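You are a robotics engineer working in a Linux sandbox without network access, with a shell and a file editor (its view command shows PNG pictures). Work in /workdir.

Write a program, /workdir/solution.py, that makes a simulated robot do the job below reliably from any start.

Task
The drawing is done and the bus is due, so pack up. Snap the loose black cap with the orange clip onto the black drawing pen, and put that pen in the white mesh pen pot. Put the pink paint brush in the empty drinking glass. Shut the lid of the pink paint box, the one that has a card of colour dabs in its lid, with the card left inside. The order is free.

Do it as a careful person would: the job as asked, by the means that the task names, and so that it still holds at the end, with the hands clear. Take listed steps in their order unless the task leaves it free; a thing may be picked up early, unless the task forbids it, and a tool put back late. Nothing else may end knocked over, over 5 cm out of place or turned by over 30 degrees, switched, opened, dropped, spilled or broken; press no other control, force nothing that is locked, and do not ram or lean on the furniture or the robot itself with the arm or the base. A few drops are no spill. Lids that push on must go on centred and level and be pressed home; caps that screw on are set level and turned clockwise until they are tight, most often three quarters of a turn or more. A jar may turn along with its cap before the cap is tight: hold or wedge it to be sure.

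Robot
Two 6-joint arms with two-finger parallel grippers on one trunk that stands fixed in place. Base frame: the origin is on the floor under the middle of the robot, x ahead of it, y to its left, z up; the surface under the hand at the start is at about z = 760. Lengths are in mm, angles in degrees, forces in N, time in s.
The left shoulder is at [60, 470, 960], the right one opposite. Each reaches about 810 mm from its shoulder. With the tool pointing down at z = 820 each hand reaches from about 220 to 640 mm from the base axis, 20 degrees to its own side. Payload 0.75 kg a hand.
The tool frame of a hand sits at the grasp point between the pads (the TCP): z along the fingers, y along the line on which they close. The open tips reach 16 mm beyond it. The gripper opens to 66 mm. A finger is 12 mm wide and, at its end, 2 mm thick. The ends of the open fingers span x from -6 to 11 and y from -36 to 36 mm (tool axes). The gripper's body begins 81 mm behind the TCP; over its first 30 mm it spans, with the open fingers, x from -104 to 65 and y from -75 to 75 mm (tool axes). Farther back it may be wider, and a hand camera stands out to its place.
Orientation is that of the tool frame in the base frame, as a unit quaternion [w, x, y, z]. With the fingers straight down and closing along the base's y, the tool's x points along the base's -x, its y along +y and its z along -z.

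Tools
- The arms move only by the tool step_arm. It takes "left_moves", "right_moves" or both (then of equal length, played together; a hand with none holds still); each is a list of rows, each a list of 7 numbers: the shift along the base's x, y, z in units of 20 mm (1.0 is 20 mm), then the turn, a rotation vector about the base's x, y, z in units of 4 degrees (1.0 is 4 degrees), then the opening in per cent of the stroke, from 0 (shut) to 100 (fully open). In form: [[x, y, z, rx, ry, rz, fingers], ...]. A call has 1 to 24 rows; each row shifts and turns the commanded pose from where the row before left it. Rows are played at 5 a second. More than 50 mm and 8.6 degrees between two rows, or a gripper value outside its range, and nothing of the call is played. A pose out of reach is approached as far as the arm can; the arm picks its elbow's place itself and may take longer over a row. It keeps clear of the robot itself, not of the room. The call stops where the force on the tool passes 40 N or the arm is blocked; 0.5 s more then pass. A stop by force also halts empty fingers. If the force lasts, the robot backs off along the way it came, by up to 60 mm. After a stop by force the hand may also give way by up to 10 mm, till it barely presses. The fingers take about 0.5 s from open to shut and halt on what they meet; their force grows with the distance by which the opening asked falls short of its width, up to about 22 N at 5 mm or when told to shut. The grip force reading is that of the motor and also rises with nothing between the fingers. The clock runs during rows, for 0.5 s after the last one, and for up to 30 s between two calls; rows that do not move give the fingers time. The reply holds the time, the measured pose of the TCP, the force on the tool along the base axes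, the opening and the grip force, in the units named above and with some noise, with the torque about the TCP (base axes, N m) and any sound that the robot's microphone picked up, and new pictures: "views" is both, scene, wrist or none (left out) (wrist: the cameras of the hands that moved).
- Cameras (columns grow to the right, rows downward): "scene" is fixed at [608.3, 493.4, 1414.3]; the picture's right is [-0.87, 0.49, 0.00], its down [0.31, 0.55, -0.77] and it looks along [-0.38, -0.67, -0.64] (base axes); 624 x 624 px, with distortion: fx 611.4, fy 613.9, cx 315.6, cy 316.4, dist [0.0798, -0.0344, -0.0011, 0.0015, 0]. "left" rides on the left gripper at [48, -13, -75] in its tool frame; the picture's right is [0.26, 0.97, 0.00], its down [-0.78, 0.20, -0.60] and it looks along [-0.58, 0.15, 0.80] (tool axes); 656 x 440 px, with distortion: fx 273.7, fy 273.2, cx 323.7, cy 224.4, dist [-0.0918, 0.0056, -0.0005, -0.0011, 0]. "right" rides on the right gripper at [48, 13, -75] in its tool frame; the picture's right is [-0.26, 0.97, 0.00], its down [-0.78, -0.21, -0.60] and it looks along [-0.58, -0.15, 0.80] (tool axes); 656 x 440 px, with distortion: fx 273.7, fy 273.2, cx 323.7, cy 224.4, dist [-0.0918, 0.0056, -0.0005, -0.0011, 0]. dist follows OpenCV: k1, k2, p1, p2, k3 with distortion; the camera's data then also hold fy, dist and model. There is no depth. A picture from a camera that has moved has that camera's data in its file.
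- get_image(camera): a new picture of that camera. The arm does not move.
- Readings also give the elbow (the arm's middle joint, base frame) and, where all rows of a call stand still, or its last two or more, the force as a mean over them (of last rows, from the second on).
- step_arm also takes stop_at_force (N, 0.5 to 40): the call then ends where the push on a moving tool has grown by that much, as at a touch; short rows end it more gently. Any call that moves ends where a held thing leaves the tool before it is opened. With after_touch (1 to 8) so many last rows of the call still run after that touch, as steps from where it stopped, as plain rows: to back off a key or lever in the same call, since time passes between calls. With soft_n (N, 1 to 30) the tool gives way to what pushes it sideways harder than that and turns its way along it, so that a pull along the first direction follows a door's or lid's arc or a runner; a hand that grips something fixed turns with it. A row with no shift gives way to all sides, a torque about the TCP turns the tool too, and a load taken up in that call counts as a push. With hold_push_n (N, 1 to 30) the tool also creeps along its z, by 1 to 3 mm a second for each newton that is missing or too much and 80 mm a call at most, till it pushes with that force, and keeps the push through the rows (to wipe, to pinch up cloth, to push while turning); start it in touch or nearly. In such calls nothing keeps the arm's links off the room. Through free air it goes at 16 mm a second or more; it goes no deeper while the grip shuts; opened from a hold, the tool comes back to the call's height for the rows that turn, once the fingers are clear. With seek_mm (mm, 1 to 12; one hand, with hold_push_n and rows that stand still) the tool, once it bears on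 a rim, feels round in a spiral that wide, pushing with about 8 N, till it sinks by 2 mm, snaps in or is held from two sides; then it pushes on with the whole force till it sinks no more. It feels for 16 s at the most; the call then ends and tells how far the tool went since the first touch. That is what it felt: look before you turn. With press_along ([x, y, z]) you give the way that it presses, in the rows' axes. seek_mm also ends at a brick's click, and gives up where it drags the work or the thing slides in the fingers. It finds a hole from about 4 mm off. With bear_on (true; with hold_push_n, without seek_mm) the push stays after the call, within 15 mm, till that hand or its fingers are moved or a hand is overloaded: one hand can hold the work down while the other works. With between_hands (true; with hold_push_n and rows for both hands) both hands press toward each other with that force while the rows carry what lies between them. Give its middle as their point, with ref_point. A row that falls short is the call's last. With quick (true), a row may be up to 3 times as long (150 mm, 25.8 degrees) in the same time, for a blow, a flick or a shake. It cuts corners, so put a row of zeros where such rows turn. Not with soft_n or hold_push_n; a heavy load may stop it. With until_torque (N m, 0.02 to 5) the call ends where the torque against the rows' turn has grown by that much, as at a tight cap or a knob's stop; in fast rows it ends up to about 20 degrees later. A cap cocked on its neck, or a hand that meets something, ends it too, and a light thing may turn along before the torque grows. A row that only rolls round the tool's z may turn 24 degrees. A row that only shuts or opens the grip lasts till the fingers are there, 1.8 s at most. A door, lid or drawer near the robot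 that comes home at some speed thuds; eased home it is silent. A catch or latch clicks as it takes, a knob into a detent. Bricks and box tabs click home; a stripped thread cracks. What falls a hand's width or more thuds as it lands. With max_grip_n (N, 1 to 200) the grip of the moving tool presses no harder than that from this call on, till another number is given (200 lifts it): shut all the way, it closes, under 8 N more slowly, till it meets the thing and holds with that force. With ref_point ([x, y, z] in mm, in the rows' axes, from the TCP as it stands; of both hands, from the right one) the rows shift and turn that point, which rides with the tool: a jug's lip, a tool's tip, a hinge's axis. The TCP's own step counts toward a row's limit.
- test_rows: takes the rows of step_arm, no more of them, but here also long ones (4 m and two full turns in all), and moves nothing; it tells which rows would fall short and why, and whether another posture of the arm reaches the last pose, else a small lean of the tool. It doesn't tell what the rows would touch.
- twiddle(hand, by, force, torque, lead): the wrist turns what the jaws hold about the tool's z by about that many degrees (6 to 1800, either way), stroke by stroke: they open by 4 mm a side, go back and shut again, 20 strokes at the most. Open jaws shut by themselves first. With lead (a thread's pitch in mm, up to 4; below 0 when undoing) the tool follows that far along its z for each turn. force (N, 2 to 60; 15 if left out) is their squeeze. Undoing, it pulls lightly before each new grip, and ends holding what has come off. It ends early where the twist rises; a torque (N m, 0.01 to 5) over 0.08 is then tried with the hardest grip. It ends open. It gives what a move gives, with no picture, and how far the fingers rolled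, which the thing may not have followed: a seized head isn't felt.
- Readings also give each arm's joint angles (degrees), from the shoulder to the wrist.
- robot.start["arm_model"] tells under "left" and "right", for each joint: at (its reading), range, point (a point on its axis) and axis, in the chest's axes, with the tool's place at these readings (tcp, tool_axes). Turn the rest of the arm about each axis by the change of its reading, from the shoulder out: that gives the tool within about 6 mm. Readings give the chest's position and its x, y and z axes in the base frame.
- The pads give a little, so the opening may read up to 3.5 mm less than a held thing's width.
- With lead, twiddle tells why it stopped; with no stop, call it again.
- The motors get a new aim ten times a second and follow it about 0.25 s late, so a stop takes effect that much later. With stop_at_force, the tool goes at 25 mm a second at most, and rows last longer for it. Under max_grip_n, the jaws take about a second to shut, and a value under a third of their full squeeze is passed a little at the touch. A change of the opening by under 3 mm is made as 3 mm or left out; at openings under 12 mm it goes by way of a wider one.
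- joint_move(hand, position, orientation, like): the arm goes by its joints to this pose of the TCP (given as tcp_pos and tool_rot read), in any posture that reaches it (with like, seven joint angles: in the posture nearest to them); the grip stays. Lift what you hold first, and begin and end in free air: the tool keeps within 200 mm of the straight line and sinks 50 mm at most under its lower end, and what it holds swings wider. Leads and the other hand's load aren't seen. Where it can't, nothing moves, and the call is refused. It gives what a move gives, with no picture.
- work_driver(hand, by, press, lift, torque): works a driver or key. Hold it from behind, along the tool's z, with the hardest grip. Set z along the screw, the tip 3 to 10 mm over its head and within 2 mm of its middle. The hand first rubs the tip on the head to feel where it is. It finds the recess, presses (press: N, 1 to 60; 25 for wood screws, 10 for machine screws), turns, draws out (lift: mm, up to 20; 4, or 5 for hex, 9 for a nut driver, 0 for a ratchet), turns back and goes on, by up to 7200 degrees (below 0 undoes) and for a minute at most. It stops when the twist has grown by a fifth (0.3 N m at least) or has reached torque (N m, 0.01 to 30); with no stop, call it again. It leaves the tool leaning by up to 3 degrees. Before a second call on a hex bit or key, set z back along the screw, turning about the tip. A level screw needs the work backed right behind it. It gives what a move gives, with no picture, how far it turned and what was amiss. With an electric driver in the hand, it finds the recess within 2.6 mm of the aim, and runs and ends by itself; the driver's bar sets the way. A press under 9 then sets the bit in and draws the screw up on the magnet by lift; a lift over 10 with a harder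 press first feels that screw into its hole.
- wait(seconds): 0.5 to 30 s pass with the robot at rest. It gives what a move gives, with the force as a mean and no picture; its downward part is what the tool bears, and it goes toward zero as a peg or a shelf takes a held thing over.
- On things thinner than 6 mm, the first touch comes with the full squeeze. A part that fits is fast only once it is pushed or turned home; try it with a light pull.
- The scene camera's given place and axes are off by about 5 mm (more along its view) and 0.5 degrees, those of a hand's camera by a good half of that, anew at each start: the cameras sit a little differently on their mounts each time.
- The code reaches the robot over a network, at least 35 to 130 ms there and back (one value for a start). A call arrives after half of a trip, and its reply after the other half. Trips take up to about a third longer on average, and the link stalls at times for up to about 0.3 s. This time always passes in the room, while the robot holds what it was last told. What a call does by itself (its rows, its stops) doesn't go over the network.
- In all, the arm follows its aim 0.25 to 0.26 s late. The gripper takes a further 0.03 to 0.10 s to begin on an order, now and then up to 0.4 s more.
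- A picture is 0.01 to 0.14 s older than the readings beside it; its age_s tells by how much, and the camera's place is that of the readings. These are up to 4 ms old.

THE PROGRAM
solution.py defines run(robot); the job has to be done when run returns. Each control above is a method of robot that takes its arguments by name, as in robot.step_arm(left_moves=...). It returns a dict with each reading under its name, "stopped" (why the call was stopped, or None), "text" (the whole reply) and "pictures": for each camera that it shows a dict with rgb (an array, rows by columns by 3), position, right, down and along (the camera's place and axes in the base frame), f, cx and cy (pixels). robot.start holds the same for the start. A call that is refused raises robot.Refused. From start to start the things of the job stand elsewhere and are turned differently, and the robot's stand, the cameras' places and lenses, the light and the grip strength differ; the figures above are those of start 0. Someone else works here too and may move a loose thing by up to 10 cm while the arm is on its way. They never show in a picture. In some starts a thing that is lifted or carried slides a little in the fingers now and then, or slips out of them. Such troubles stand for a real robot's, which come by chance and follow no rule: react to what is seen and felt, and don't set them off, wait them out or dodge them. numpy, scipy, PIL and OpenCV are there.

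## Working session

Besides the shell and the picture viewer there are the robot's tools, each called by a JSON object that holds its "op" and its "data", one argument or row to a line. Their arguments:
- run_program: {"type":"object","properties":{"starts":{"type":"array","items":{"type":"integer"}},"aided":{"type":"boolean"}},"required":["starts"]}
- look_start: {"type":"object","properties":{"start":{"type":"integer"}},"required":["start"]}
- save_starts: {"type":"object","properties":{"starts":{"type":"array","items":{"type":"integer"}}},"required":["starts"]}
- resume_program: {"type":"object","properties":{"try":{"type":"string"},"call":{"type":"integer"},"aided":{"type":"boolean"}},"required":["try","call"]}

Start 0 reads:
t: 0.0
left_tcp_pos: [277.3, 86.7, 1078.2]
left_tool_rot: [-0.003, 0.001, 1.0, 0.005]
left_contact_force: [-0.4, 0.2, 0.8]
left_ft_torque: [-0.02, 0.01, -0.02]
left_grip_width: 66.0
left_grip_force: 0.0
left_joint angles: [60.5, 17.5, 0.0, 62.9, -0.1, 100.3, 60.3]
left_elbow: [132.1, 342.0, 1228.0]
right_tcp_pos: [350.4, -228.6, 1051.9]
right_tool_rot: [-0.004, -0.001, 1.0, -0.003]
right_contact_force: [0.2, -0.7, 0.3]
right_ft_torque: [-0.02, -0.01, 0.0]
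right_grip_width: 66.0
right_grip_force: 0.1
right_joint angles: [39.7, 3.8, 0.0, 86.9, 0.1, 89.9, 39.5]
right_elbow: [121.0, -419.0, 1254.8]
chest position: [-0.0, 0.1, 960.2]
chest axes: [[1.0, 0.0, 0.0], [0.0, 1.0, 0.0], [0.0, 0.0, 1.0]]
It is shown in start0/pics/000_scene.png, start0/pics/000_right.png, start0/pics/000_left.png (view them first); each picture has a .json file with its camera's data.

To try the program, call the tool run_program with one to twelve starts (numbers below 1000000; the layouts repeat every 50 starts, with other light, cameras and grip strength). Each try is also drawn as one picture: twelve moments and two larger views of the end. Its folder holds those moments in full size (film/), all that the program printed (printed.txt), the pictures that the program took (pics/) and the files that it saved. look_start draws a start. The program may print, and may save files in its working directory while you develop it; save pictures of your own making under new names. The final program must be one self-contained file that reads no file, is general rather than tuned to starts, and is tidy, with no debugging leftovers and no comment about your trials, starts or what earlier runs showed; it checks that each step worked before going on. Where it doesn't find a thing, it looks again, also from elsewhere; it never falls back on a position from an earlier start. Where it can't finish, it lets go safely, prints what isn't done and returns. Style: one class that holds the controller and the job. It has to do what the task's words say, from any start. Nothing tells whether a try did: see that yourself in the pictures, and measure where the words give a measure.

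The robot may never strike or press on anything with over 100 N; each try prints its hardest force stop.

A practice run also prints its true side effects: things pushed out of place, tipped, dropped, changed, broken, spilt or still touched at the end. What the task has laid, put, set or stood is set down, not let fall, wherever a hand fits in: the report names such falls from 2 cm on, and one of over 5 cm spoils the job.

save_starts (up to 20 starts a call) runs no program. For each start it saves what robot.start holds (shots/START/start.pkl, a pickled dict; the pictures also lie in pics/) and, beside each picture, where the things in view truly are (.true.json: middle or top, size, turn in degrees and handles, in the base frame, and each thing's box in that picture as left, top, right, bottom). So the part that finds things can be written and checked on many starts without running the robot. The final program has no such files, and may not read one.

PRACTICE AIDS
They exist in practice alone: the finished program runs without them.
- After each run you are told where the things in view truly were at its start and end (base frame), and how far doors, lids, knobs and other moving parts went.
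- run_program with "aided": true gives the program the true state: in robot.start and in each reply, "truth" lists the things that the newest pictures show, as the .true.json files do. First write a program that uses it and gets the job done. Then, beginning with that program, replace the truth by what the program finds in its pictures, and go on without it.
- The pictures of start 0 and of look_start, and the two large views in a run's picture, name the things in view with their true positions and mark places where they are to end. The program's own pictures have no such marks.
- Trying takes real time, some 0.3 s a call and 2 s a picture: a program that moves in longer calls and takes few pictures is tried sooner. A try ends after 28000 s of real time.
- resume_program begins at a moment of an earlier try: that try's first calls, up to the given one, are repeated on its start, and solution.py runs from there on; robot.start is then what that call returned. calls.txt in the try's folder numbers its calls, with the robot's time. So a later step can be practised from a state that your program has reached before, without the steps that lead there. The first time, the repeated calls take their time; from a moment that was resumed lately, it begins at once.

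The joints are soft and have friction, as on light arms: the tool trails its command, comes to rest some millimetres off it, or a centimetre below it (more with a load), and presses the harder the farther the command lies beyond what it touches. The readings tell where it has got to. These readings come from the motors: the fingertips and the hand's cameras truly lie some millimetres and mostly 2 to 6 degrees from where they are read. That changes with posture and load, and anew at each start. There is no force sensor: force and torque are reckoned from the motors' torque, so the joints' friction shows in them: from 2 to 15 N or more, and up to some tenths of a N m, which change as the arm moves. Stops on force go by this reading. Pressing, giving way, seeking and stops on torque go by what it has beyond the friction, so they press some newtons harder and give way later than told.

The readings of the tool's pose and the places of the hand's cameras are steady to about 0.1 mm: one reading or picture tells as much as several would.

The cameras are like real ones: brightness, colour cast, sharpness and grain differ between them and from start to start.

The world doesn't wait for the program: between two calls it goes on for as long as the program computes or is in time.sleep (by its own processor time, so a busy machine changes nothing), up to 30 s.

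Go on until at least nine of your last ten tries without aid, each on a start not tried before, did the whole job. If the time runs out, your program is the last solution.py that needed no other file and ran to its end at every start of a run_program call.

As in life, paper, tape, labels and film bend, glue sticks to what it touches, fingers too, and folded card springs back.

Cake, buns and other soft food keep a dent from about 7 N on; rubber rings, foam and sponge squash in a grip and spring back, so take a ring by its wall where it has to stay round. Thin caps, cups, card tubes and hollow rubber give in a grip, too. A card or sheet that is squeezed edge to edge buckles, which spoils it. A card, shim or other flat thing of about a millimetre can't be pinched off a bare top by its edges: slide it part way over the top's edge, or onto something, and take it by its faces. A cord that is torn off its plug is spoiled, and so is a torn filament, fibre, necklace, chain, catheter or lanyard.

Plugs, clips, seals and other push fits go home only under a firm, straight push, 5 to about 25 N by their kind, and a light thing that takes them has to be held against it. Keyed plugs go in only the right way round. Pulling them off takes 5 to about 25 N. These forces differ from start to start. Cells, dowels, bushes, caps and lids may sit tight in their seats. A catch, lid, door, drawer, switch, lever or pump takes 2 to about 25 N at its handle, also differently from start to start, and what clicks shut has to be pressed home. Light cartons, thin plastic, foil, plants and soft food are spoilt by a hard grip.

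```bash
cd /workdir; ls -laR . | head -50; nproc; free -g; python3 -c "import sys, numpy, scipy, cv2, PIL; print(sys.version, numpy.__version__, scipy.__version__, cv2.__version__, PIL.__version__)"; pip list 2>/dev/null
```

```text
.:
total 16
drwxr-xr-x  4 agent agent 4096 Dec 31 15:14 .
drwxr-xr-x 22 root  root  4096 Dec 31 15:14 ..
drwxr-xr-x  2 agent agent 4096 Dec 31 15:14 pics
drwxr-xr-x  3 agent agent 4096 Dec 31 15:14 start0

./pics:
total 8
drwxr-xr-x 2 agent agent 4096 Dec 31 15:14 .
drwxr-xr-x 4 agent agent 4096 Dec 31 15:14 ..

./start0:
total 12
drwxr-xr-x 3 agent agent 4096 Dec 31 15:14 .
drwxr-xr-x 4 agent agent 4096 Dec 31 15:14 ..
drwxr-xr-x 2 agent agent 4096 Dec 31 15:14 pics

./start0/pics:
total 1392
drwxr-xr-x 2 agent agent   4096 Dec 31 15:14 .
drwxr-xr-x 3 agent agent   4096 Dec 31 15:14 ..
-rw-r--r-- 1 agent agent    275 Jan  1  1970 000_left.json
-rw-r--r-- 1 agent agent 386627 Jan  1  1970 000_left.png
-rw-r--r-- 1 agent agent    276 Jan  1  1970 000_right.json
-rw-r--r-- 1 agent agent 391141 Jan  1  1970 000_right.png
-rw-r--r-- 1 agent agent    274 Jan  1  1970 000_scene.json
-rw-r--r-- 1 agent agent 621444 Jan  1  1970 000_scene.png
2
               total        used        free      shared  buff/cache   available
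Mem:               3           0           3           0           0           3
Swap:              0           0           0
3.13.15 (main, Aug  5 2026, 12:25:43) [GCC 15.3.0] 2.3.5 1.16.1 4.12.0 12.3.0
```

View /workdir/start0/pics/000_scene.png

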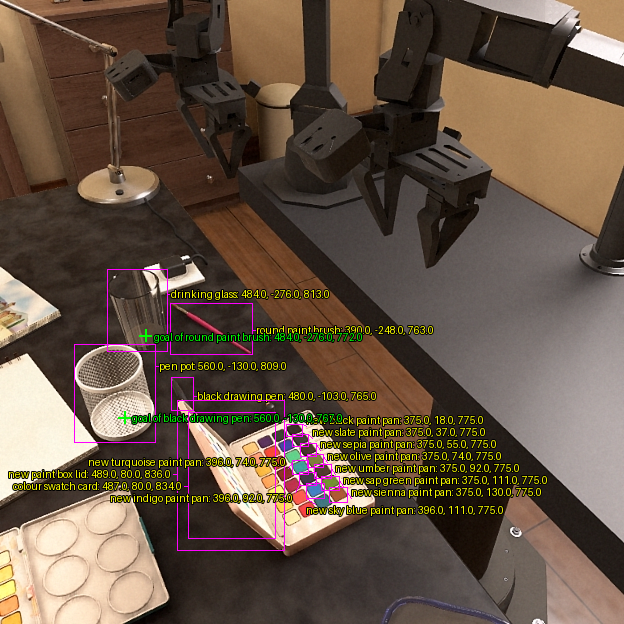

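View /workdir/start0/pics/000_right.png

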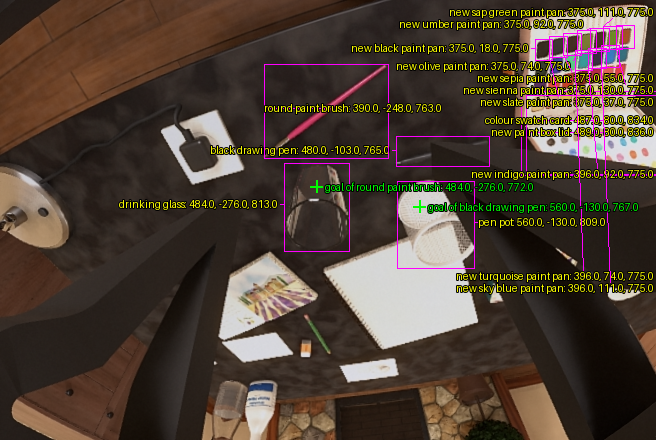

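View /workdir/start0/pics/000_left.png

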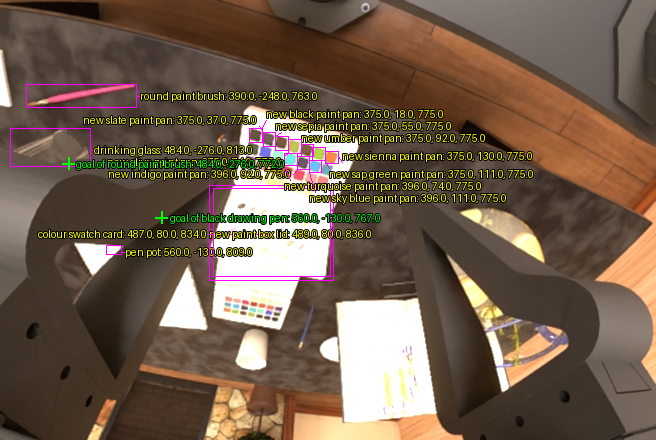

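{"op": "save_starts", "data": {
  "starts": [0,1,2,3,4,5,6,7,8,9,10,11,12,13,14,15,16,17,18,19]
}}

```text
shots/0: start.pkl, pics/000_scene.true.json, pics/000_right.true.json, pics/000_left.true.json
shots/1: start.pkl, pics/000_scene.true.json, pics/000_right.true.json, pics/000_left.true.json
shots/2: start.pkl, pics/000_scene.true.json, pics/000_right.true.json, pics/000_left.true.json
shots/3: start.pkl, pics/000_scene.true.json, pics/000_right.true.json, pics/000_left.true.json
shots/4: start.pkl, pics/000_scene.true.json, pics/000_right.true.json, pics/000_left.true.json
shots/5: start.pkl, pics/000_scene.true.json, pics/000_right.true.json, pics/000_left.true.json
shots/6: start.pkl, pics/000_scene.true.json, pics/000_right.true.json, pics/000_left.true.json
shots/7: start.pkl, pics/000_scene.true.json, pics/000_right.true.json, pics/000_left.true.json
shots/8: start.pkl, pics/000_scene.true.json, pics/000_right.true.json, pics/000_left.true.json
shots/9: start.pkl, pics/000_scene.true.json, pics/000_right.true.json, pics/000_left.true.json
shots/10: start.pkl, pics/000_scene.true.json, pics/000_right.true.json, pics/000_left.true.json
shots/11: start.pkl, pics/000_scene.true.json, pics/000_right.true.json, pics/000_left.true.json
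shots/12: start.pkl, pics/000_scene.true.json, pics/000_right.true.json, pics/000_left.true.json
shots/13: start.pkl, pics/000_scene.true.json, pics/000_right.true.json, pics/000_left.true.json
shots/14: start.pkl, pics/000_scene.true.json, pics/000_right.true.json, pics/000_left.true.json
shots/15: start.pkl, pics/000_scene.true.json, pics/000_right.true.json, pics/000_left.true.json
shots/16: start.pkl, pics/000_scene.true.json, pics/000_right.true.json, pics/000_left.true.json
shots/17: start.pkl, pics/000_scene.true.json, pics/000_right.true.json, pics/000_left.true.json
shots/18: start.pkl, pics/000_scene.true.json, pics/000_right.true.json, pics/000_left.true.json
shots/19: start.pkl, pics/000_scene.true.json, pics/000_right.true.json, pics/000_left.true.json
```

```bash
cd /workdir; cat start0/pics/*.json
```

```text
{"position": [228.8, 73.6, 1152.2], "right": [-0.2533, 0.9673, 0.0119], "down": [0.7788, 0.1966, 0.5955], "along": [0.5738, 0.1601, -0.8032], "f": 273.7, "cx": 323.7, "cy": 224.4, "fy": 273.2, "dist": [-0.0918, 0.0056, -0.0005, -0.0011, 0], "model": "radial", "age_s": 0.017}{"position": [302.6, -215.4, 1126.2], "right": [0.2542, 0.9671, -0.0071], "down": [0.7809, -0.201, 0.5914], "along": [0.5705, -0.156, -0.8063], "f": 273.7, "cx": 323.7, "cy": 224.4, "fy": 273.2, "dist": [-0.0918, 0.0056, -0.0005, -0.0011, 0], "model": "radial", "age_s": 0.02}{"position": [608.3, 493.4, 1414.3], "right": [-0.8722, 0.4891, 0.0], "down": [0.311, 0.5546, -0.7718], "along": [-0.3775, -0.6732, -0.6358], "f": 611.4, "cx": 315.6, "cy": 316.4, "fy": 613.9, "dist": [0.0798, -0.0344, -0.0011, 0.0015, 0], "model": "radial", "age_s": 0.079}
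```

```bash
cd /workdir; ls -la shots/0 shots/0/pics; python3 -c "
import pickle, json
s=pickle.load(open('shots/0/start.pkl','rb'))
for k,v in s.items():
    if k=='pictures':
        for c,p in v.items(): print(c,{a:(b if a!='rgb' else b.shape) for a,b in p.items()})
    else: print(k,':',v)
for c in ['scene','left','right']:
    d=json.load(open(f'shots/0/pics/000_{c}.true.json'))
    print(c,type(d))
    for x in (d if isinstance(d,list) else d.items()): print('  ',x)
"
```

```text
shots/0:
total 2852
drwxr-xr-x  3 agent agent    4096 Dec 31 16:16 .
drwxr-xr-x 22 agent agent    4096 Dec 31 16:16 ..
drwxr-xr-x  2 agent agent    4096 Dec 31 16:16 pics
-rw-r--r--  1 agent agent 2904960 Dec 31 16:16 start.pkl

shots/0/pics:
total 1388
drwxr-xr-x 2 agent agent   4096 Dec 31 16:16 .
drwxr-xr-x 3 agent agent   4096 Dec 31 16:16 ..
-rw-r--r-- 1 agent agent    275 Jan  1  1970 000_left.json
-rw-r--r-- 1 agent agent 376581 Jan  1  1970 000_left.png
-rw-r--r-- 1 agent agent   2886 Jan  1  1970 000_left.true.json
-rw-r--r-- 1 agent agent    276 Jan  1  1970 000_right.json
-rw-r--r-- 1 agent agent 377972 Jan  1  1970 000_right.png
-rw-r--r-- 1 agent agent   2896 Jan  1  1970 000_right.true.json
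-rw-r--r-- 1 agent agent    274 Jan  1  1970 000_scene.json
-rw-r--r-- 1 agent agent 629659 Jan  1  1970 000_scene.png
-rw-r--r-- 1 agent agent   2918 Jan  1  1970 000_scene.true.json
stopped : None
text : t: 0.0
left_tcp_pos: [277.3, 86.7, 1078.2]
left_tool_rot: [-0.003, 0.001, 1.0, 0.005]
left_contact_force: [-0.4, 0.2, 0.8]
left_ft_torque: [-0.02, 0.01, -0.02]
left_grip_width: 66.0
left_grip_force: 0.0
left_joint angles: [60.5, 17.5, 0.0, 62.9, -0.1, 100.3, 60.3]
left_elbow: [132.1, 342.0, 1228.0]
right_tcp_pos: [350.4, -228.6, 1051.9]
right_tool_rot: [-0.004, -0.001, 1.0, -0.003]
right_contact_force: [0.2, -0.7, 0.3]
right_ft_torque: [-0.02, -0.01, 0.0]
right_grip_width: 66.0
right_grip_force: 0.1
right_joint angles: [39.7, 3.8, 0.0, 86.9, 0.1, 89.9, 39.5]
right_elbow: [121.0, -419.0, 1254.8]
chest position: [-0.0, 0.1, 960.2]
chest axes: [[1.0, 0.0, 0.0], [0.0, 1.0, 0.0], [0.0, 0.0, 1.0]]
t : 0.0
left_tcp_pos : [277.3, 86.7, 1078.2]
left_tool_rot : [-0.003, 0.001, 1.0, 0.005]
left_contact_force : [-0.4, 0.2, 0.8]
left_ft_torque : [-0.02, 0.01, -0.02]
left_grip_width : 66.0
left_grip_force : 0.0
left_joint angles : [60.5, 17.5, 0.0, 62.9, -0.1, 100.3, 60.3]
left_elbow : [132.1, 342.0, 1228.0]
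right_tcp_pos : [350.4, -228.6, 1051.9]
right_tool_rot : [-0.004, -0.001, 1.0, -0.003]
right_contact_force : [0.2, -0.7, 0.3]
right_ft_torque : [-0.02, -0.01, 0.0]
right_grip_width : 66.0
right_grip_force : 0.1
right_joint angles : [39.7, 3.8, 0.0, 86.9, 0.1, 89.9, 39.5]
right_elbow : [121.0, -419.0, 1254.8]
chest position : [-0.0, 0.1, 960.2]
chest axes : [[1.0, 0.0, 0.0], [0.0, 1.0, 0.0], [0.0, 0.0, 1.0]]
scene {'position': array([ 608.3,  493.4, 1414.3]), 'right': array([-0.8722,  0.4891,  0.    ]), 'down': array([ 0.311 ,  0.5546, -0.7718]), 'along': array([-0.3775, -0.6732, -0.6358]), 'f': 611.4, 'cx': 315.6, 'cy': 316.4, 'fy': 613.9, 'dist': array([ 0.0798, -0.0344, -0.0011,  0.0015,  0.    ]), 'model': 'radial', 'age_s': 0.079, 'rgb': (624, 624, 3)}
right {'position': array([ 302.6, -215.4, 1126.2]), 'right': array([ 0.2542,  0.9671, -0.0071]), 'down': array([ 0.7809, -0.201 ,  0.5914]), 'along': array([ 0.5705, -0.156 , -0.8063]), 'f': 273.7, 'cx': 323.7, 'cy': 224.4, 'fy': 273.2, 'dist': array([-0.0918,  0.0056, -0.0005, -0.0011,  0.    ]), 'model': 'radial', 'age_s': 0.02, 'rgb': (440, 656, 3)}
left {'position': array([ 228.8,   73.6, 1152.2]), 'right': array([-0.2533,  0.9673,  0.0119]), 'down': array([0.7788, 0.1966, 0.5955]), 'along': array([ 0.5738,  0.1601, -0.8032]), 'f': 273.7, 'cx': 323.7, 'cy': 224.4, 'fy': 273.2, 'dist': array([-0.0918,  0.0056, -0.0005, -0.0011,  0.    ]), 'model': 'radial', 'age_s': 0.017, 'rgb': (440, 656, 3)}
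arm_model : {'left': {'at': [60.47, 17.52, 0.0, 62.94, -0.05, 100.26, 60.3], 'range': [[-175.0, 175.0], [-104.0, 70.0], [0.0, 0.0], [2.0, 178.0], [-175.0, 175.0], [-105.0, 126.0], [-175.0, 175.0]], 'point': [[60.0, 470.0, -48.0], [60.0, 470.0, 0.0], [60.0, 470.0, 0.0], [132.5, 342.0, 268.2], [229.7, 170.4, 301.3], [278.3, 84.6, 317.9], [277.8, 85.8, 213.2]], 'axis': [[0.0, 0.0, -1.0], [0.8701, 0.4929, 0.0], [0.0, 0.0, 0.0], [0.8701, 0.4929, 0.0], [-0.4861, 0.858, -0.1659], [0.87, 0.493, 0.0009], [0.0053, -0.0113, 0.9999]], 'slides': [False, False, False, False, False, False, False], 'tcp': [277.3, 86.9, 118.2], 'tool_axes': [[-1.0, 0.0019, 0.0046], [0.002, 0.9999, 0.0113], [-0.0045, 0.0113, -0.9999]]}, 'right': {'at': [39.67, 3.84, 0.0, 86.86, 0.14, 89.89, 39.47], 'range': [[-175.0, 175.0], [-104.0, 70.0], [0.0, 0.0], [2.0, 178.0], [-175.0, 175.0], [-105.0, 126.0], [-175.0, 175.0]], 'point': [[60.0, -470.0, -48.1], [60.0, -470.0, 0.0], [60.0, -470.0, 0.0], [121.2, -419.2, 295.3], [275.2, -291.6, 292.9], [352.1, -227.8, 291.7], [351.1, -228.3, 186.9]], 'axis': [[0.0, 0.0, 1.0], [-0.6383, 0.7698, 0.0], [0.0, 0.0, 0.0], [-0.6383, 0.7698, 0.0], [0.7697, 0.6383, -0.0122], [-0.6383, 0.7698, 0.0024], [-0.0095, -0.0048, -0.9999]], 'slides': [False, False, False, False, False, False, False], 'tcp': [350.3, -228.7, 91.9], 'tool_axes': [[-1.0, -0.0026, 0.0087], [-0.0026, 1.0, -0.0047], [-0.0087, -0.0047, -1.0]]}}
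scene <class 'dict'>
   ('time_s', 0.0)
   ('things', [{'name': 'black drawing pen', 'centre': [480.0, -103.0, 765.0], 'size': [10.0, 10.0, 127.0], 'yaw': 0.0, 'tilt': 90, 'foot_top_z': [760.0, 770.0], 'box': [171, 377, 193, 410]}, {'name': 'pen pot', 'centre': [560.0, -130.0, 809.0], 'size': [80.0, 80.0, 98.0], 'yaw': -90.0, 'tilt': 0, 'foot_top_z': [760.0, 858.0], 'box': [74, 344, 155, 442]}, {'name': 'round paint brush', 'centre': [390.0, -248.0, 763.0], 'size': [190.0, 8.0, 7.0], 'yaw': -69.0, 'tilt': 1, 'foot_top_z': [758.0, 768.0], 'box': [170, 303, 252, 354]}, {'name': 'drinking glass', 'centre': [484.0, -276.0, 813.0], 'size': [74.0, 72.0, 105.0], 'yaw': 173.0, 'tilt': 0, 'foot_top_z': [760.0, 865.0], 'box': [107, 269, 167, 351]}, {'name': 'new paint box lid', 'centre': [489.0, 80.0, 836.0], 'handles': [[508.0, 80.0, 892.0]], 'moves': 'turns', 'axis': [0.0, 1.0, 0.0], 'pivot': [460.0, 160.0, 782.0], 'now': 112.7, 'shut_open': [0.0, 185.0], 'box': [177, 400, 284, 550]}, {'name': 'new umber paint pan', 'centre': [375.0, 92.0, 775.0], 'size': [15.0, 17.0, 8.0], 'yaw': -90.0, 'tilt': 0, 'foot_top_z': [771.0, 779.0], 'box': [314, 464, 331, 478]}, {'name': 'new olive paint pan', 'centre': [375.0, 74.0, 775.0], 'size': [15.0, 17.0, 8.0], 'yaw': -90.0, 'tilt': 0, 'foot_top_z': [771.0, 779.0], 'box': [307, 454, 323, 467]}, {'name': 'new sap green paint pan', 'centre': [375.0, 111.0, 775.0], 'size': [15.0, 17.0, 8.0], 'yaw': -90.0, 'tilt': 0, 'foot_top_z': [771.0, 779.0], 'box': [321, 476, 339, 490]}, {'name': 'new sepia paint pan', 'centre': [375.0, 55.0, 775.0], 'size': [15.0, 17.0, 8.0], 'yaw': -90.0, 'tilt': 0, 'foot_top_z': [771.0, 779.0], 'box': [300, 443, 316, 456]}, {'name': 'new sienna paint pan', 'centre': [375.0, 130.0, 775.0], 'size': [15.0, 17.0, 8.0], 'yaw':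 -90.0, 'tilt': 0, 'foot_top_z': [771.0, 779.0], 'box': [329, 487, 347, 502]}, {'name': 'colour swatch card', 'centre': [487.0, 80.0, 834.0], 'size': [156.0, 112.0, 1.0], 'yaw': -90.0, 'tilt': 67, 'foot_top_z': [782.0, 886.0], 'box': [188, 412, 275, 538]}, {'name': 'new slate paint pan', 'centre': [375.0, 37.0, 775.0], 'size': [15.0, 17.0, 8.0], 'yaw': -90.0, 'tilt': 0, 'foot_top_z': [771.0, 779.0], 'box': [292, 434, 308, 446]}, {'name': 'new indigo paint pan', 'centre': [396.0, 92.0, 775.0], 'size': [15.0, 17.0, 8.0], 'yaw': -90.0, 'tilt': 0, 'foot_top_z': [771.0, 779.0], 'box': [299, 472, 316, 485]}, {'name': 'new turquoise paint pan', 'centre': [396.0, 74.0, 775.0], 'size': [15.0, 17.0, 8.0], 'yaw': -90.0, 'tilt': 0, 'foot_top_z': [771.0, 779.0], 'box': [292, 460, 308, 474]}, {'name': 'new black paint pan', 'centre': [375.0, 18.0, 775.0], 'size': [15.0, 17.0, 8.0], 'yaw': -90.0, 'tilt': 0, 'foot_top_z': [771.0, 779.0], 'box': [286, 424, 302, 436]}, {'name': 'new sky blue paint pan', 'centre': [396.0, 111.0, 775.0], 'size': [15.0, 17.0, 8.0], 'yaw': -90.0, 'tilt': 0, 'foot_top_z': [771.0, 779.0], 'box': [306, 483, 324, 498]}])
left <class 'dict'>
   ('time_s', 0.0)
   ('things', [{'name': 'black drawing pen', 'centre': [480.0, -103.0, 765.0], 'size': [10.0, 10.0, 127.0], 'yaw': 0.0, 'tilt': 90, 'foot_top_z': [760.0, 770.0]}, {'name': 'pen pot', 'centre': [560.0, -130.0, 809.0], 'size': [80.0, 80.0, 98.0], 'yaw': -90.0, 'tilt': 0, 'foot_top_z': [760.0, 858.0], 'box': [106, 245, 121, 254]}, {'name': 'round paint brush', 'centre': [390.0, -248.0, 763.0], 'size': [190.0, 8.0, 7.0], 'yaw': -69.0, 'tilt': 1, 'foot_top_z': [758.0, 768.0], 'box': [26, 84, 136, 107]}, {'name': 'drinking glass', 'centre': [484.0, -276.0, 813.0], 'size': [74.0, 72.0, 105.0], 'yaw': 173.0, 'tilt':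 0, 'foot_top_z': [760.0, 865.0], 'box': [10, 128, 90, 166]}, {'name': 'new paint box lid', 'centre': [489.0, 80.0, 836.0], 'handles': [[508.0, 80.0, 892.0]], 'moves': 'turns', 'axis': [0.0, 1.0, 0.0], 'pivot': [460.0, 160.0, 782.0], 'now': 112.7, 'shut_open': [0.0, 185.0], 'box': [209, 185, 333, 280]}, {'name': 'new umber paint pan', 'centre': [375.0, 92.0, 775.0], 'size': [15.0, 17.0, 8.0], 'yaw': -90.0, 'tilt': 0, 'foot_top_z': [771.0, 779.0], 'box': [301, 144, 313, 156]}, {'name': 'new olive paint pan', 'centre': [375.0, 74.0, 775.0], 'size': [15.0, 17.0, 8.0], 'yaw': -90.0, 'tilt': 0, 'foot_top_z': [771.0, 779.0], 'box': [288, 139, 301, 153]}, {'name': 'new sap green paint pan', 'centre': [375.0, 111.0, 775.0], 'size': [15.0, 17.0, 8.0], 'yaw': -90.0, 'tilt': 0, 'foot_top_z': [771.0, 779.0], 'box': [312, 147, 325, 160]}, {'name': 'new sepia paint pan', 'centre': [375.0, 55.0, 775.0], 'size': [15.0, 17.0, 8.0], 'yaw': -90.0, 'tilt': 0, 'foot_top_z': [771.0, 779.0], 'box': [275, 136, 288, 150]}, {'name': 'new sienna paint pan', 'centre': [375.0, 130.0, 775.0], 'size': [15.0, 17.0, 8.0], 'yaw': -90.0, 'tilt': 0, 'foot_top_z': [771.0, 779.0], 'box': [325, 151, 338, 163]}, {'name': 'colour swatch card', 'centre': [487.0, 80.0, 834.0], 'size': [156.0, 112.0, 1.0], 'yaw': -90.0, 'tilt': 67, 'foot_top_z': [782.0, 886.0], 'box': [213, 188, 330, 276]}, {'name': 'new slate paint pan', 'centre': [375.0, 37.0, 775.0], 'size': [15.0, 17.0, 8.0], 'yaw': -90.0, 'tilt': 0, 'foot_top_z': [771.0, 779.0], 'box': [263, 132, 275, 146]}, {'name': 'new indigo paint pan', 'centre': [396.0, 92.0, 775.0], 'size': [15.0, 17.0, 8.0], 'yaw': -90.0, 'tilt': 0, 'foot_top_z': [771.0, 779.0], 'box': [297, 156, 309, 169]}, {'name': 'new turquoise paint pan', 'centre': [396.0, 74.0, 775.0], 'size': [15.0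, 17.0, 8.0], 'yaw': -90.0, 'tilt': 0, 'foot_top_z': [771.0, 779.0], 'box': [284, 153, 297, 165]}, {'name': 'new black paint pan', 'centre': [375.0, 18.0, 775.0], 'size': [15.0, 17.0, 8.0], 'yaw': -90.0, 'tilt': 0, 'foot_top_z': [771.0, 779.0], 'box': [249, 128, 262, 142]}, {'name': 'new sky blue paint pan', 'centre': [396.0, 111.0, 775.0], 'size': [15.0, 17.0, 8.0], 'yaw': -90.0, 'tilt': 0, 'foot_top_z': [771.0, 779.0], 'box': [309, 160, 321, 172]}])
right <class 'dict'>
   ('time_s', 0.0)
   ('things', [{'name': 'black drawing pen', 'centre': [480.0, -103.0, 765.0], 'size': [10.0, 10.0, 127.0], 'yaw': 0.0, 'tilt': 90, 'foot_top_z': [760.0, 770.0], 'box': [396, 136, 489, 166]}, {'name': 'pen pot', 'centre': [560.0, -130.0, 809.0], 'size': [80.0, 80.0, 98.0], 'yaw': -90.0, 'tilt': 0, 'foot_top_z': [760.0, 858.0], 'box': [397, 181, 474, 268]}, {'name': 'round paint brush', 'centre': [390.0, -248.0, 763.0], 'size': [190.0, 8.0, 7.0], 'yaw': -69.0, 'tilt': 1, 'foot_top_z': [758.0, 768.0], 'box': [264, 64, 388, 158]}, {'name': 'drinking glass', 'centre': [484.0, -276.0, 813.0], 'size': [74.0, 72.0, 105.0], 'yaw': 173.0, 'tilt': 0, 'foot_top_z': [760.0, 865.0], 'box': [284, 163, 349, 251]}, {'name': 'new paint box lid', 'centre': [489.0, 80.0, 836.0], 'handles': [[508.0, 80.0, 892.0]], 'moves': 'turns', 'axis': [0.0, 1.0, 0.0], 'pivot': [460.0, 160.0, 782.0], 'now': 112.7, 'shut_open': [0.0, 185.0], 'box': [521, 91, 687, 175]}, {'name': 'new umber paint pan', 'centre': [375.0, 92.0, 775.0], 'size': [15.0, 17.0, 8.0], 'yaw': -90.0, 'tilt': 0, 'foot_top_z': [771.0, 779.0], 'box': [590, 28, 609, 51]}, {'name': 'new olive paint pan', 'centre': [375.0, 74.0, 775.0], 'size': [15.0, 17.0, 8.0], 'yaw': -90.0, 'tilt': 0, 'foot_top_z': [771.0, 779.0], 'box': [577, 30, 596, 53]}, {'name':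 'new sap green paint pan', 'centre': [375.0, 111.0, 775.0], 'size': [15.0, 17.0, 8.0], 'yaw': -90.0, 'tilt': 0, 'foot_top_z': [771.0, 779.0], 'box': [603, 26, 622, 49]}, {'name': 'new sepia paint pan', 'centre': [375.0, 55.0, 775.0], 'size': [15.0, 17.0, 8.0], 'yaw': -90.0, 'tilt': 0, 'foot_top_z': [771.0, 779.0], 'box': [563, 33, 581, 55]}, {'name': 'new sienna paint pan', 'centre': [375.0, 130.0, 775.0], 'size': [15.0, 17.0, 8.0], 'yaw': -90.0, 'tilt': 0, 'foot_top_z': [771.0, 779.0], 'box': [616, 25, 634, 48]}, {'name': 'colour swatch card', 'centre': [487.0, 80.0, 834.0], 'size': [156.0, 112.0, 1.0], 'yaw': -90.0, 'tilt': 67, 'foot_top_z': [782.0, 886.0], 'box': [526, 95, 687, 174]}, {'name': 'new slate paint pan', 'centre': [375.0, 37.0, 775.0], 'size': [15.0, 17.0, 8.0], 'yaw': -90.0, 'tilt': 0, 'foot_top_z': [771.0, 779.0], 'box': [549, 36, 567, 57]}, {'name': 'new indigo paint pan', 'centre': [396.0, 92.0, 775.0], 'size': [15.0, 17.0, 8.0], 'yaw': -90.0, 'tilt': 0, 'foot_top_z': [771.0, 779.0], 'box': [588, 48, 606, 68]}, {'name': 'new turquoise paint pan', 'centre': [396.0, 74.0, 775.0], 'size': [15.0, 17.0, 8.0], 'yaw': -90.0, 'tilt': 0, 'foot_top_z': [771.0, 779.0], 'box': [575, 50, 592, 70]}, {'name': 'new black paint pan', 'centre': [375.0, 18.0, 775.0], 'size': [15.0, 17.0, 8.0], 'yaw': -90.0, 'tilt': 0, 'foot_top_z': [771.0, 779.0], 'box': [535, 39, 552, 60]}, {'name': 'new sky blue paint pan', 'centre': [396.0, 111.0, 775.0], 'size': [15.0, 17.0, 8.0], 'yaw': -90.0, 'tilt': 0, 'foot_top_z': [771.0, 779.0], 'box': [601, 45, 619, 67]}])
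```

{"op": "save_starts", "data": {
  "starts": [20,21,22,23,24,25,26,27,28,29]
}}

```text
shots/20: start.pkl, pics/000_scene.true.json, pics/000_right.true.json, pics/000_left.true.json
shots/21: start.pkl, pics/000_scene.true.json, pics/000_right.true.json, pics/000_left.true.json
shots/22: start.pkl, pics/000_scene.true.json, pics/000_right.true.json, pics/000_left.true.json
shots/23: start.pkl, pics/000_scene.true.json, pics/000_right.true.json, pics/000_left.true.json
shots/24: start.pkl, pics/000_scene.true.json, pics/000_right.true.json, pics/000_left.true.json
shots/25: start.pkl, pics/000_scene.true.json, pics/000_right.true.json, pics/000_left.true.json
shots/26: start.pkl, pics/000_scene.true.json, pics/000_right.true.json, pics/000_left.true.json
shots/27: start.pkl, pics/000_scene.true.json, pics/000_right.true.json, pics/000_left.true.json
shots/28: start.pkl, pics/000_scene.true.json, pics/000_right.true.json, pics/000_left.true.json
shots/29: start.pkl, pics/000_scene.true.json, pics/000_right.true.json, pics/000_left.true.json
```

```bash
cd /workdir; mkdir -p dev view; cat > dev/mont.py <<'E'
import sys, numpy as np, cv2
def mont(imgs, cols, scale=1.0, labels=None):
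    ims=[]
    for i,im in enumerate(imgs):
        if isinstance(im,str): im=cv2.imread(im)
        im=cv2.resize(im,None,fx=scale,fy=scale,interpolation=cv2.INTER_AREA if scale<1 else cv2.INTER_CUBIC)
        if im.ndim==2: im=cv2.cvtColor(im,cv2.COLOR_GRAY2BGR)
        if labels: cv2.putText(im,str(labels[i]),(4,18),cv2.FONT_HERSHEY_SIMPLEX,0.6,(0,255,0),2)
        ims.append(im)
    h=max(i.shape[0] for i in ims); w=max(i.shape[1] for i in ims)
    rows=(len(ims)+cols-1)//cols
    out=np.zeros((rows*h,cols*w,3),np.uint8)
    for k,im in enumerate(ims):
        r,c=divmod(k,cols); out[r*h:r*h+im.shape[0],c*w:c*w+im.shape[1]]=im
    return out
if __name__=='__main__':
    out=sys.argv[1]; cols=int(sys.argv[2]); sc=float(sys.argv[3]); fs=sys.argv[4:]
    cv2.imwrite(out,mont(fs,cols,sc,[f.split('/')[-1][:-4] for f in fs]))
E
python3 - <<'E'
import sys; sys.path.insert(0,'dev')
from mont import *
import json
cv2.imwrite('view/m0.png',mont([f'shots/{i}/pics/000_scene.png' for i in range(6)],3,1,list(range(6))))
cv2.imwrite('view/m1.png',mont([f'shots/{i}/pics/000_scene.png' for i in range(6,18)],4,.75,list(range(6,18))))
import pickle
for i in range(30):
    d={}
    for c in ['scene','left','right']:
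        for t in json.load(open(f'shots/{i}/pics/000_{c}.true.json'))['things']: d[t['name']]=t
    s=pickle.load(open(f'shots/{i}/start.pkl','rb'))
    print(i, ' | '.join(f"{n.split()[-1]} {[int(x) for x in t['centre']]} y{t.get('yaw',t.get('axis'))} {t.get('now','')}" for n,t in d.items() if 'pan' not in n and 'card' not in n), 'cam',s['pictures']['scene']['position'])
E
```

```text
0 pen [480, -103, 765] y0.0  | pot [560, -130, 809] y-90.0  | brush [390, -248, 763] y-69.0  | glass [484, -276, 813] y173.0  | lid [489, 80, 836] y[0.0, 1.0, 0.0] 112.7 cam [ 608.3  493.4 1414.3]
1 pen [530, -103, 765] y0.0  | pot [610, -130, 809] y-90.0  | brush [449, -195, 763] y128.0  | glass [553, -400, 813] y-123.0  | lid [539, 80, 836] y[0.0, 1.0, 0.0] 112.7 cam [ 742.5 -586.7 1587.3]
2 pen [480, 47, 765] y0.0  | pot [547, 14, 809] y-4.0  | brush [396, -59, 763] y53.0  | glass [526, -100, 813] y-63.0  | lid [489, 230, 836] y[0.0, 1.0, 0.0] 112.7 | plug [390, -260, 772] y-90.0  | cap [390, 129, 778] y-90.0  cam [ 530.3  638.1 1387.1]
3 pen [480, -103, 765] y0.0  | pot [560, -130, 809] y-90.0  | brush [339, -243, 763] y72.0  | glass [449, -241, 813] y-38.0  | lid [489, 80, 836] y[0.0, 1.0, 0.0] 112.7 cam [ 575.2  428.9 1500.6]
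4 pen [480, -53, 765] y0.0  | pot [560, -80, 809] y-90.0  | brush [324, -149, 763] y103.0  | glass [507, -198, 813] y-49.0  | lid [489, 130, 836] y[0.0, 1.0, 0.0] 112.7 cam [ 640.7 -396.3 1572.7]
5 pen [530, -53, 765] y0.0  | pot [610, -80, 809] y-90.0  | brush [400, -162, 763] y-31.0  | glass [557, -227, 813] y82.0  | lid [539, 130, 836] y[0.0, 1.0, 0.0] 112.7 | cap [440, 29, 778] y-90.0  cam [ 515.7  590.1 1374.4]
6 pen [480, -53, 765] y0.0  | pot [560, -80, 809] y-90.0  | brush [444, -224, 763] y72.0  | glass [530, -250, 813] y-90.0  | lid [489, 130, 836] y[0.0, 1.0, 0.0] 112.7 cam [ 431.9 -676.8 1480.4]
7 pen [480, -53, 765] y0.0  | pot [545, -66, 809] y91.0  | brush [403, -171, 763] y-12.0  | glass [506, -291, 813] y111.0  | lid [489, 130, 836] y[0.0, 1.0, 0.0] 112.7 | cap [390, 29, 778] y-90.0  cam [ 602.4  338.4 1578.7]
8 pen [480, -103, 765] y0.0  | pot [560, -130, 809] y-90.0  | brush [368, -185, 763] y-104.0  | glass [484, -346, 813] y-163.0  | lid [489, 80, 836] y[0.0, 1.0, 0.0] 112.7 cam [ 288.8  533.2 1426.4]
9 pen [480, -53, 765] y0.0  | pot [540, -189, 809] y-12.0  | brush [371, -96, 763] y94.0  | glass [478, -312, 813] y98.0  | lid [489, 130, 836] y[0.0, 1.0, 0.0] 112.7 | cap [390, 29, 778] y-90.0  cam [1118.6  528.6 1546.1]
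10 pen [480, 47, 765] y0.0  | pot [560, 20, 809] y-90.0  | brush [351, -83, 763] y44.0  | glass [508, -116, 813] y79.0  | lid [489, 230, 836] y[0.0, 1.0, 0.0] 112.7 cam [ 678.4 -314.4 1544. ]
11 pen [530, -103, 765] y0.0  | pot [610, -130, 809] y-90.0  | brush [365, -155, 763] y101.0  | glass [582, -226, 813] y2.0  | lid [539, 80, 836] y[0.0, 1.0, 0.0] 112.7 | cap [440, -21, 778] y-90.0  cam [ 643.3  352.5 1528.4]
12 pen [480, -53, 765] y0.0  | pot [560, -80, 809] y-90.0  | brush [374, -180, 763] y-82.0  | glass [464, -205, 813] y79.0  | lid [489, 130, 836] y[0.0, 1.0, 0.0] 112.7 cam [ 536.6 -602.9 1491.1]
13 pen [530, -53, 765] y0.0  | pot [592, -152, 809] y-87.0  | brush [430, -96, 763] y48.0  | glass [567, -279, 813] y142.0  | lid [539, 130, 836] y[0.0, 1.0, 0.0] 112.7 cam [1031.8  373.8 1785. ]
14 pen [480, -53, 765] y0.0  | pot [560, -80, 809] y-90.0  | brush [378, -101, 763] y144.0  | glass [388, -241, 813] y53.0  | lid [489, 130, 836] y[0.0, 1.0, 0.0] 112.7 cam [1004.7  -22.8 1378.9]
15 pen [480, -53, 765] y0.0  | pot [560, -80, 809] y-90.0  | brush [436, -101, 763] y-99.0  | glass [496, -272, 813] y140.0  | lid [489, 130, 836] y[0.0, 1.0, 0.0] 112.7 cam [ 452.4 -618.8 1543.7]
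16 pen [530, 97, 765] y0.0  | pot [593, 52, 809] y-97.0  | brush [421, -73, 763] y-31.0  | glass [535, -204, 813] y-168.0  | lid [539, 280, 836] y[0.0, 1.0, 0.0] 112.7 | cap [440, 179, 778] y-90.0  cam [ 424.9 -588.5 1493.8]
17 pen [480, 47, 765] y0.0  | pot [544, -5, 809] y88.0  | brush [356, -129, 763] y-157.0  | glass [472, -262, 813] y-20.0  | lid [489, 230, 836] y[0.0, 1.0, 0.0] 112.7 | plug [390, -260, 772] y-90.0  | cap [390, 129, 778] y-90.0  cam [ 894.4  271.6 1464.7]
18 pen [480, 47, 765] y0.0  | pot [547, -8, 809] y-93.0  | brush [387, -15, 763] y-74.0  | glass [495, -182, 813] y-119.0  | lid [489, 230, 836] y[0.0, 1.0, 0.0] 112.7 | cap [390, 129, 778] y-90.0  | plug [390, -260, 772] y-90.0  cam [ 466.2  683.6 1325.3]
19 pen [480, -53, 765] y0.0  | pot [560, -80, 809] y-90.0  | brush [375, -209, 763] y25.0  | glass [515, -351, 813] y-51.0  | lid [489, 130, 836] y[0.0, 1.0, 0.0] 112.7 | cap [390, 29, 778] y-90.0  cam [ 324.7  565.3 1429.3]
20 pen [480, 47, 765] y0.0  | pot [560, 20, 809] y-90.0  | brush [372, 2, 763] y42.0  | glass [520, -238, 813] y-17.0  | lid [489, 230, 836] y[0.0, 1.0, 0.0] 112.7 | plug [390, -260, 772] y-90.0  cam [ 952.5  313.2 1357.9]
21 pen [480, -103, 765] y0.0  | pot [545, -153, 809] y-2.0  | brush [343, -173, 763] y-64.0  | glass [503, -317, 813] y105.0  | lid [489, 80, 836] y[0.0, 1.0, 0.0] 112.7 cam [ 667.6 -578.1 1521.8]
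22 pen [480, -53, 765] y0.0  | pot [543, -98, 809] y-83.0  | brush [446, -174, 763] y1.0  | glass [424, -266, 813] y120.0  | lid [489, 130, 836] y[0.0, 1.0, 0.0] 112.7 cam [ 942.9   41.5 1460. ]
23 pen [480, -53, 765] y0.0  | pot [544, -43, 809] y-88.0  | brush [333, -227, 763] y92.0  | glass [451, -201, 813] y169.0  | lid [489, 130, 836] y[0.0, 1.0, 0.0] 112.7 | cap [390, 29, 778] y-90.0  cam [ 465.2  399.  1569. ]
24 pen [480, -103, 765] y0.0  | pot [545, -174, 809] y-87.0  | brush [356, -163, 763] y-24.0  | glass [483, -294, 813] y110.0  | lid [489, 80, 836] y[0.0, 1.0, 0.0] 112.7 cam [ 853.1  343.8 1361.8]
25 pen [480, 47, 765] y0.0  | pot [560, 20, 809] y-90.0  | brush [396, -5, 763] y-67.0  | glass [489, -273, 813] y-32.0  | lid [489, 230, 836] y[0.0, 1.0, 0.0] 112.7 | plug [390, -260, 772] y-90.0  | cap [390, 129, 778] y-90.0  cam [ 976.5  162.4 1432.1]
26 pen [480, 47, 765] y0.0  | pot [560, 20, 809] y-90.0  | brush [416, -68, 763] y-172.0  | glass [484, -216, 813] y31.0  | lid [489, 230, 836] y[0.0, 1.0, 0.0] 112.7 | cap [390, 129, 778] y-90.0  cam [ 620.  -483.8 1541. ]
27 pen [480, -53, 765] y0.0  | pot [560, -80, 809] y-90.0  | brush [363, -82, 763] y168.0  | glass [496, -241, 813] y150.0  | lid [489, 130, 836] y[0.0, 1.0, 0.0] 112.7 cam [ 523.6 -723.8 1363.4]
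28 pen [530, 97, 765] y0.0  | pot [596, -62, 809] y2.0  | brush [390, -102, 763] y92.0  | glass [535, -229, 813] y-46.0  | lid [539, 280, 836] y[0.0, 1.0, 0.0] 112.7 | cap [440, 179, 778] y-90.0  cam [ 339.3  700.9 1384.4]
29 pen [480, 47, 765] y0.0  | pot [560, 20, 809] y-90.0  | brush [302, -75, 763] y92.0  | glass [465, -149, 813] y25.0  | lid [489, 230, 836] y[0.0, 1.0, 0.0] 112.7 cam [ 873.9  329.5 1420.9]
```

View /workdir/view/m0.png

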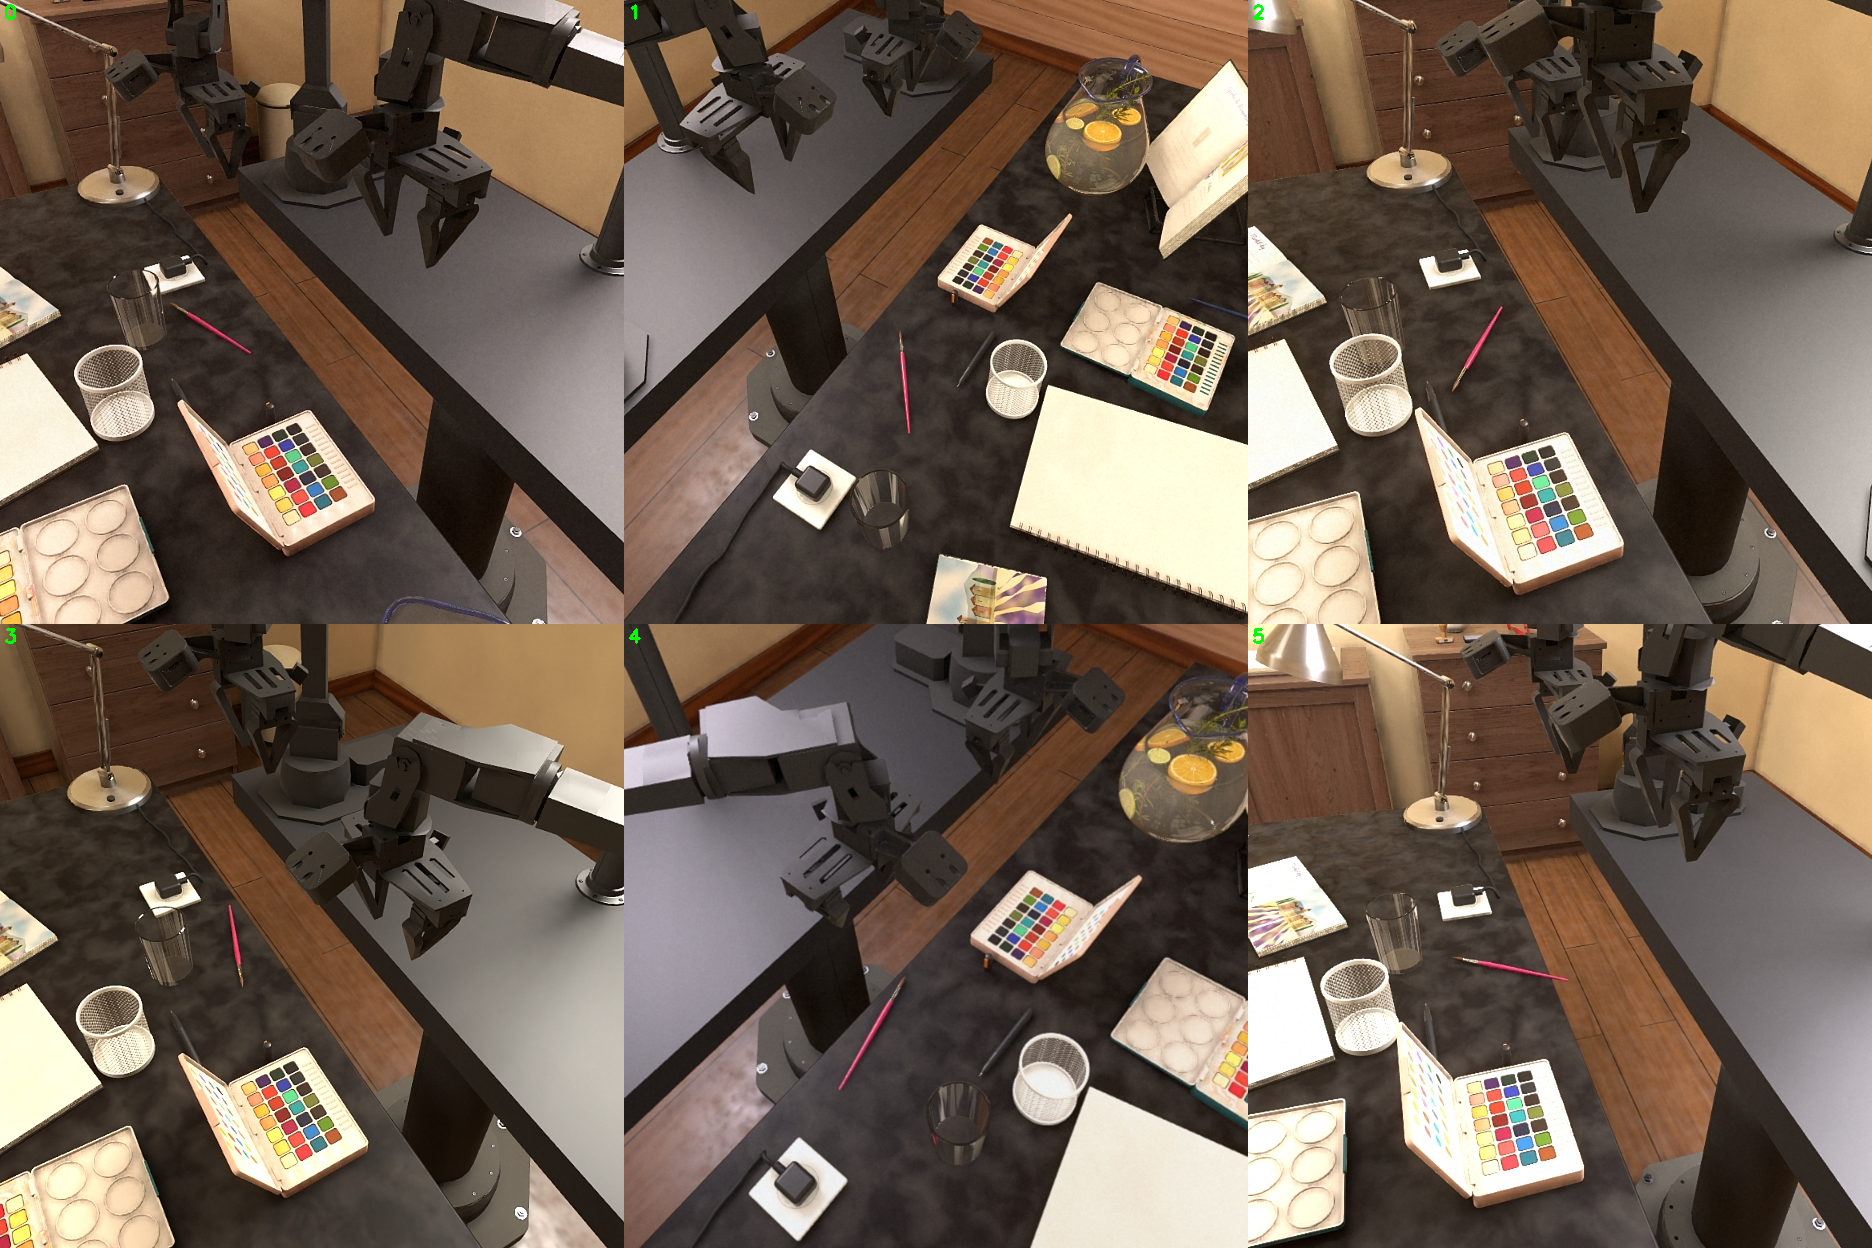

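```bash
cd /workdir; python3 - <<'E'
import sys; sys.path.insert(0,'dev')
from mont import *
import json,pickle
seen=set()
crops=[];lab=[]
for i in range(30):
    for c in ['scene','left','right']:
        for t in json.load(open(f'shots/{i}/pics/000_{c}.true.json'))['things']:
            if t['name'] not in seen:
                seen.add(t['name']); 
                if 'pan' not in t['name']: print(t)
            if 'cap' in t['name'] and 'box' in t:
                b=t['box']; im=cv2.imread(f'shots/{i}/pics/000_{c}.png')
                cx,cy=(b[0]+b[2])//2,(b[1]+b[3])//2
                if 30<cx<im.shape[1]-30 and 30<cy<im.shape[0]-30:
                    cr=im[cy-30:cy+30,cx-30:cx+30]
                    cr=(255*(cr/255.)**0.6).astype(np.uint8)
                    crops.append(cr);lab.append(f'{i}{c}')
print(len(crops))
cv2.imwrite('view/m0.png',mont(crops[:28],7,4,lab))
E
```

```text
{'name': 'black drawing pen', 'centre': [480.0, -103.0, 765.0], 'size': [10.0, 10.0, 127.0], 'yaw': 0.0, 'tilt': 90, 'foot_top_z': [760.0, 770.0], 'box': [171, 377, 193, 410]}
{'name': 'pen pot', 'centre': [560.0, -130.0, 809.0], 'size': [80.0, 80.0, 98.0], 'yaw': -90.0, 'tilt': 0, 'foot_top_z': [760.0, 858.0], 'box': [74, 344, 155, 442]}
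{'name': 'round paint brush', 'centre': [390.0, -248.0, 763.0], 'size': [190.0, 8.0, 7.0], 'yaw': -69.0, 'tilt': 1, 'foot_top_z': [758.0, 768.0], 'box': [170, 303, 252, 354]}
{'name': 'drinking glass', 'centre': [484.0, -276.0, 813.0], 'size': [74.0, 72.0, 105.0], 'yaw': 173.0, 'tilt': 0, 'foot_top_z': [760.0, 865.0], 'box': [107, 269, 167, 351]}
{'name': 'new paint box lid', 'centre': [489.0, 80.0, 836.0], 'handles': [[508.0, 80.0, 892.0]], 'moves': 'turns', 'axis': [0.0, 1.0, 0.0], 'pivot': [460.0, 160.0, 782.0], 'now': 112.7, 'shut_open': [0.0, 185.0], 'box': [177, 400, 284, 550]}
{'name': 'colour swatch card', 'centre': [487.0, 80.0, 834.0], 'size': [156.0, 112.0, 1.0], 'yaw': -90.0, 'tilt': 67, 'foot_top_z': [782.0, 886.0], 'box': [188, 412, 275, 538]}
{'name': 'desk lamp plug', 'centre': [390.0, -260.0, 772.0], 'size': [36.0, 40.0, 43.0], 'yaw': -90.0, 'tilt': 0, 'foot_top_z': [750.0, 793.0], 'box': [186, 248, 221, 273]}
{'name': 'black pen cap', 'centre': [390.0, 129.0, 778.0], 'size': [13.0, 12.0, 37.0], 'yaw': -90.0, 'tilt': 0, 'foot_top_z': [760.0, 797.0], 'box': [271, 419, 281, 445]}
38
```

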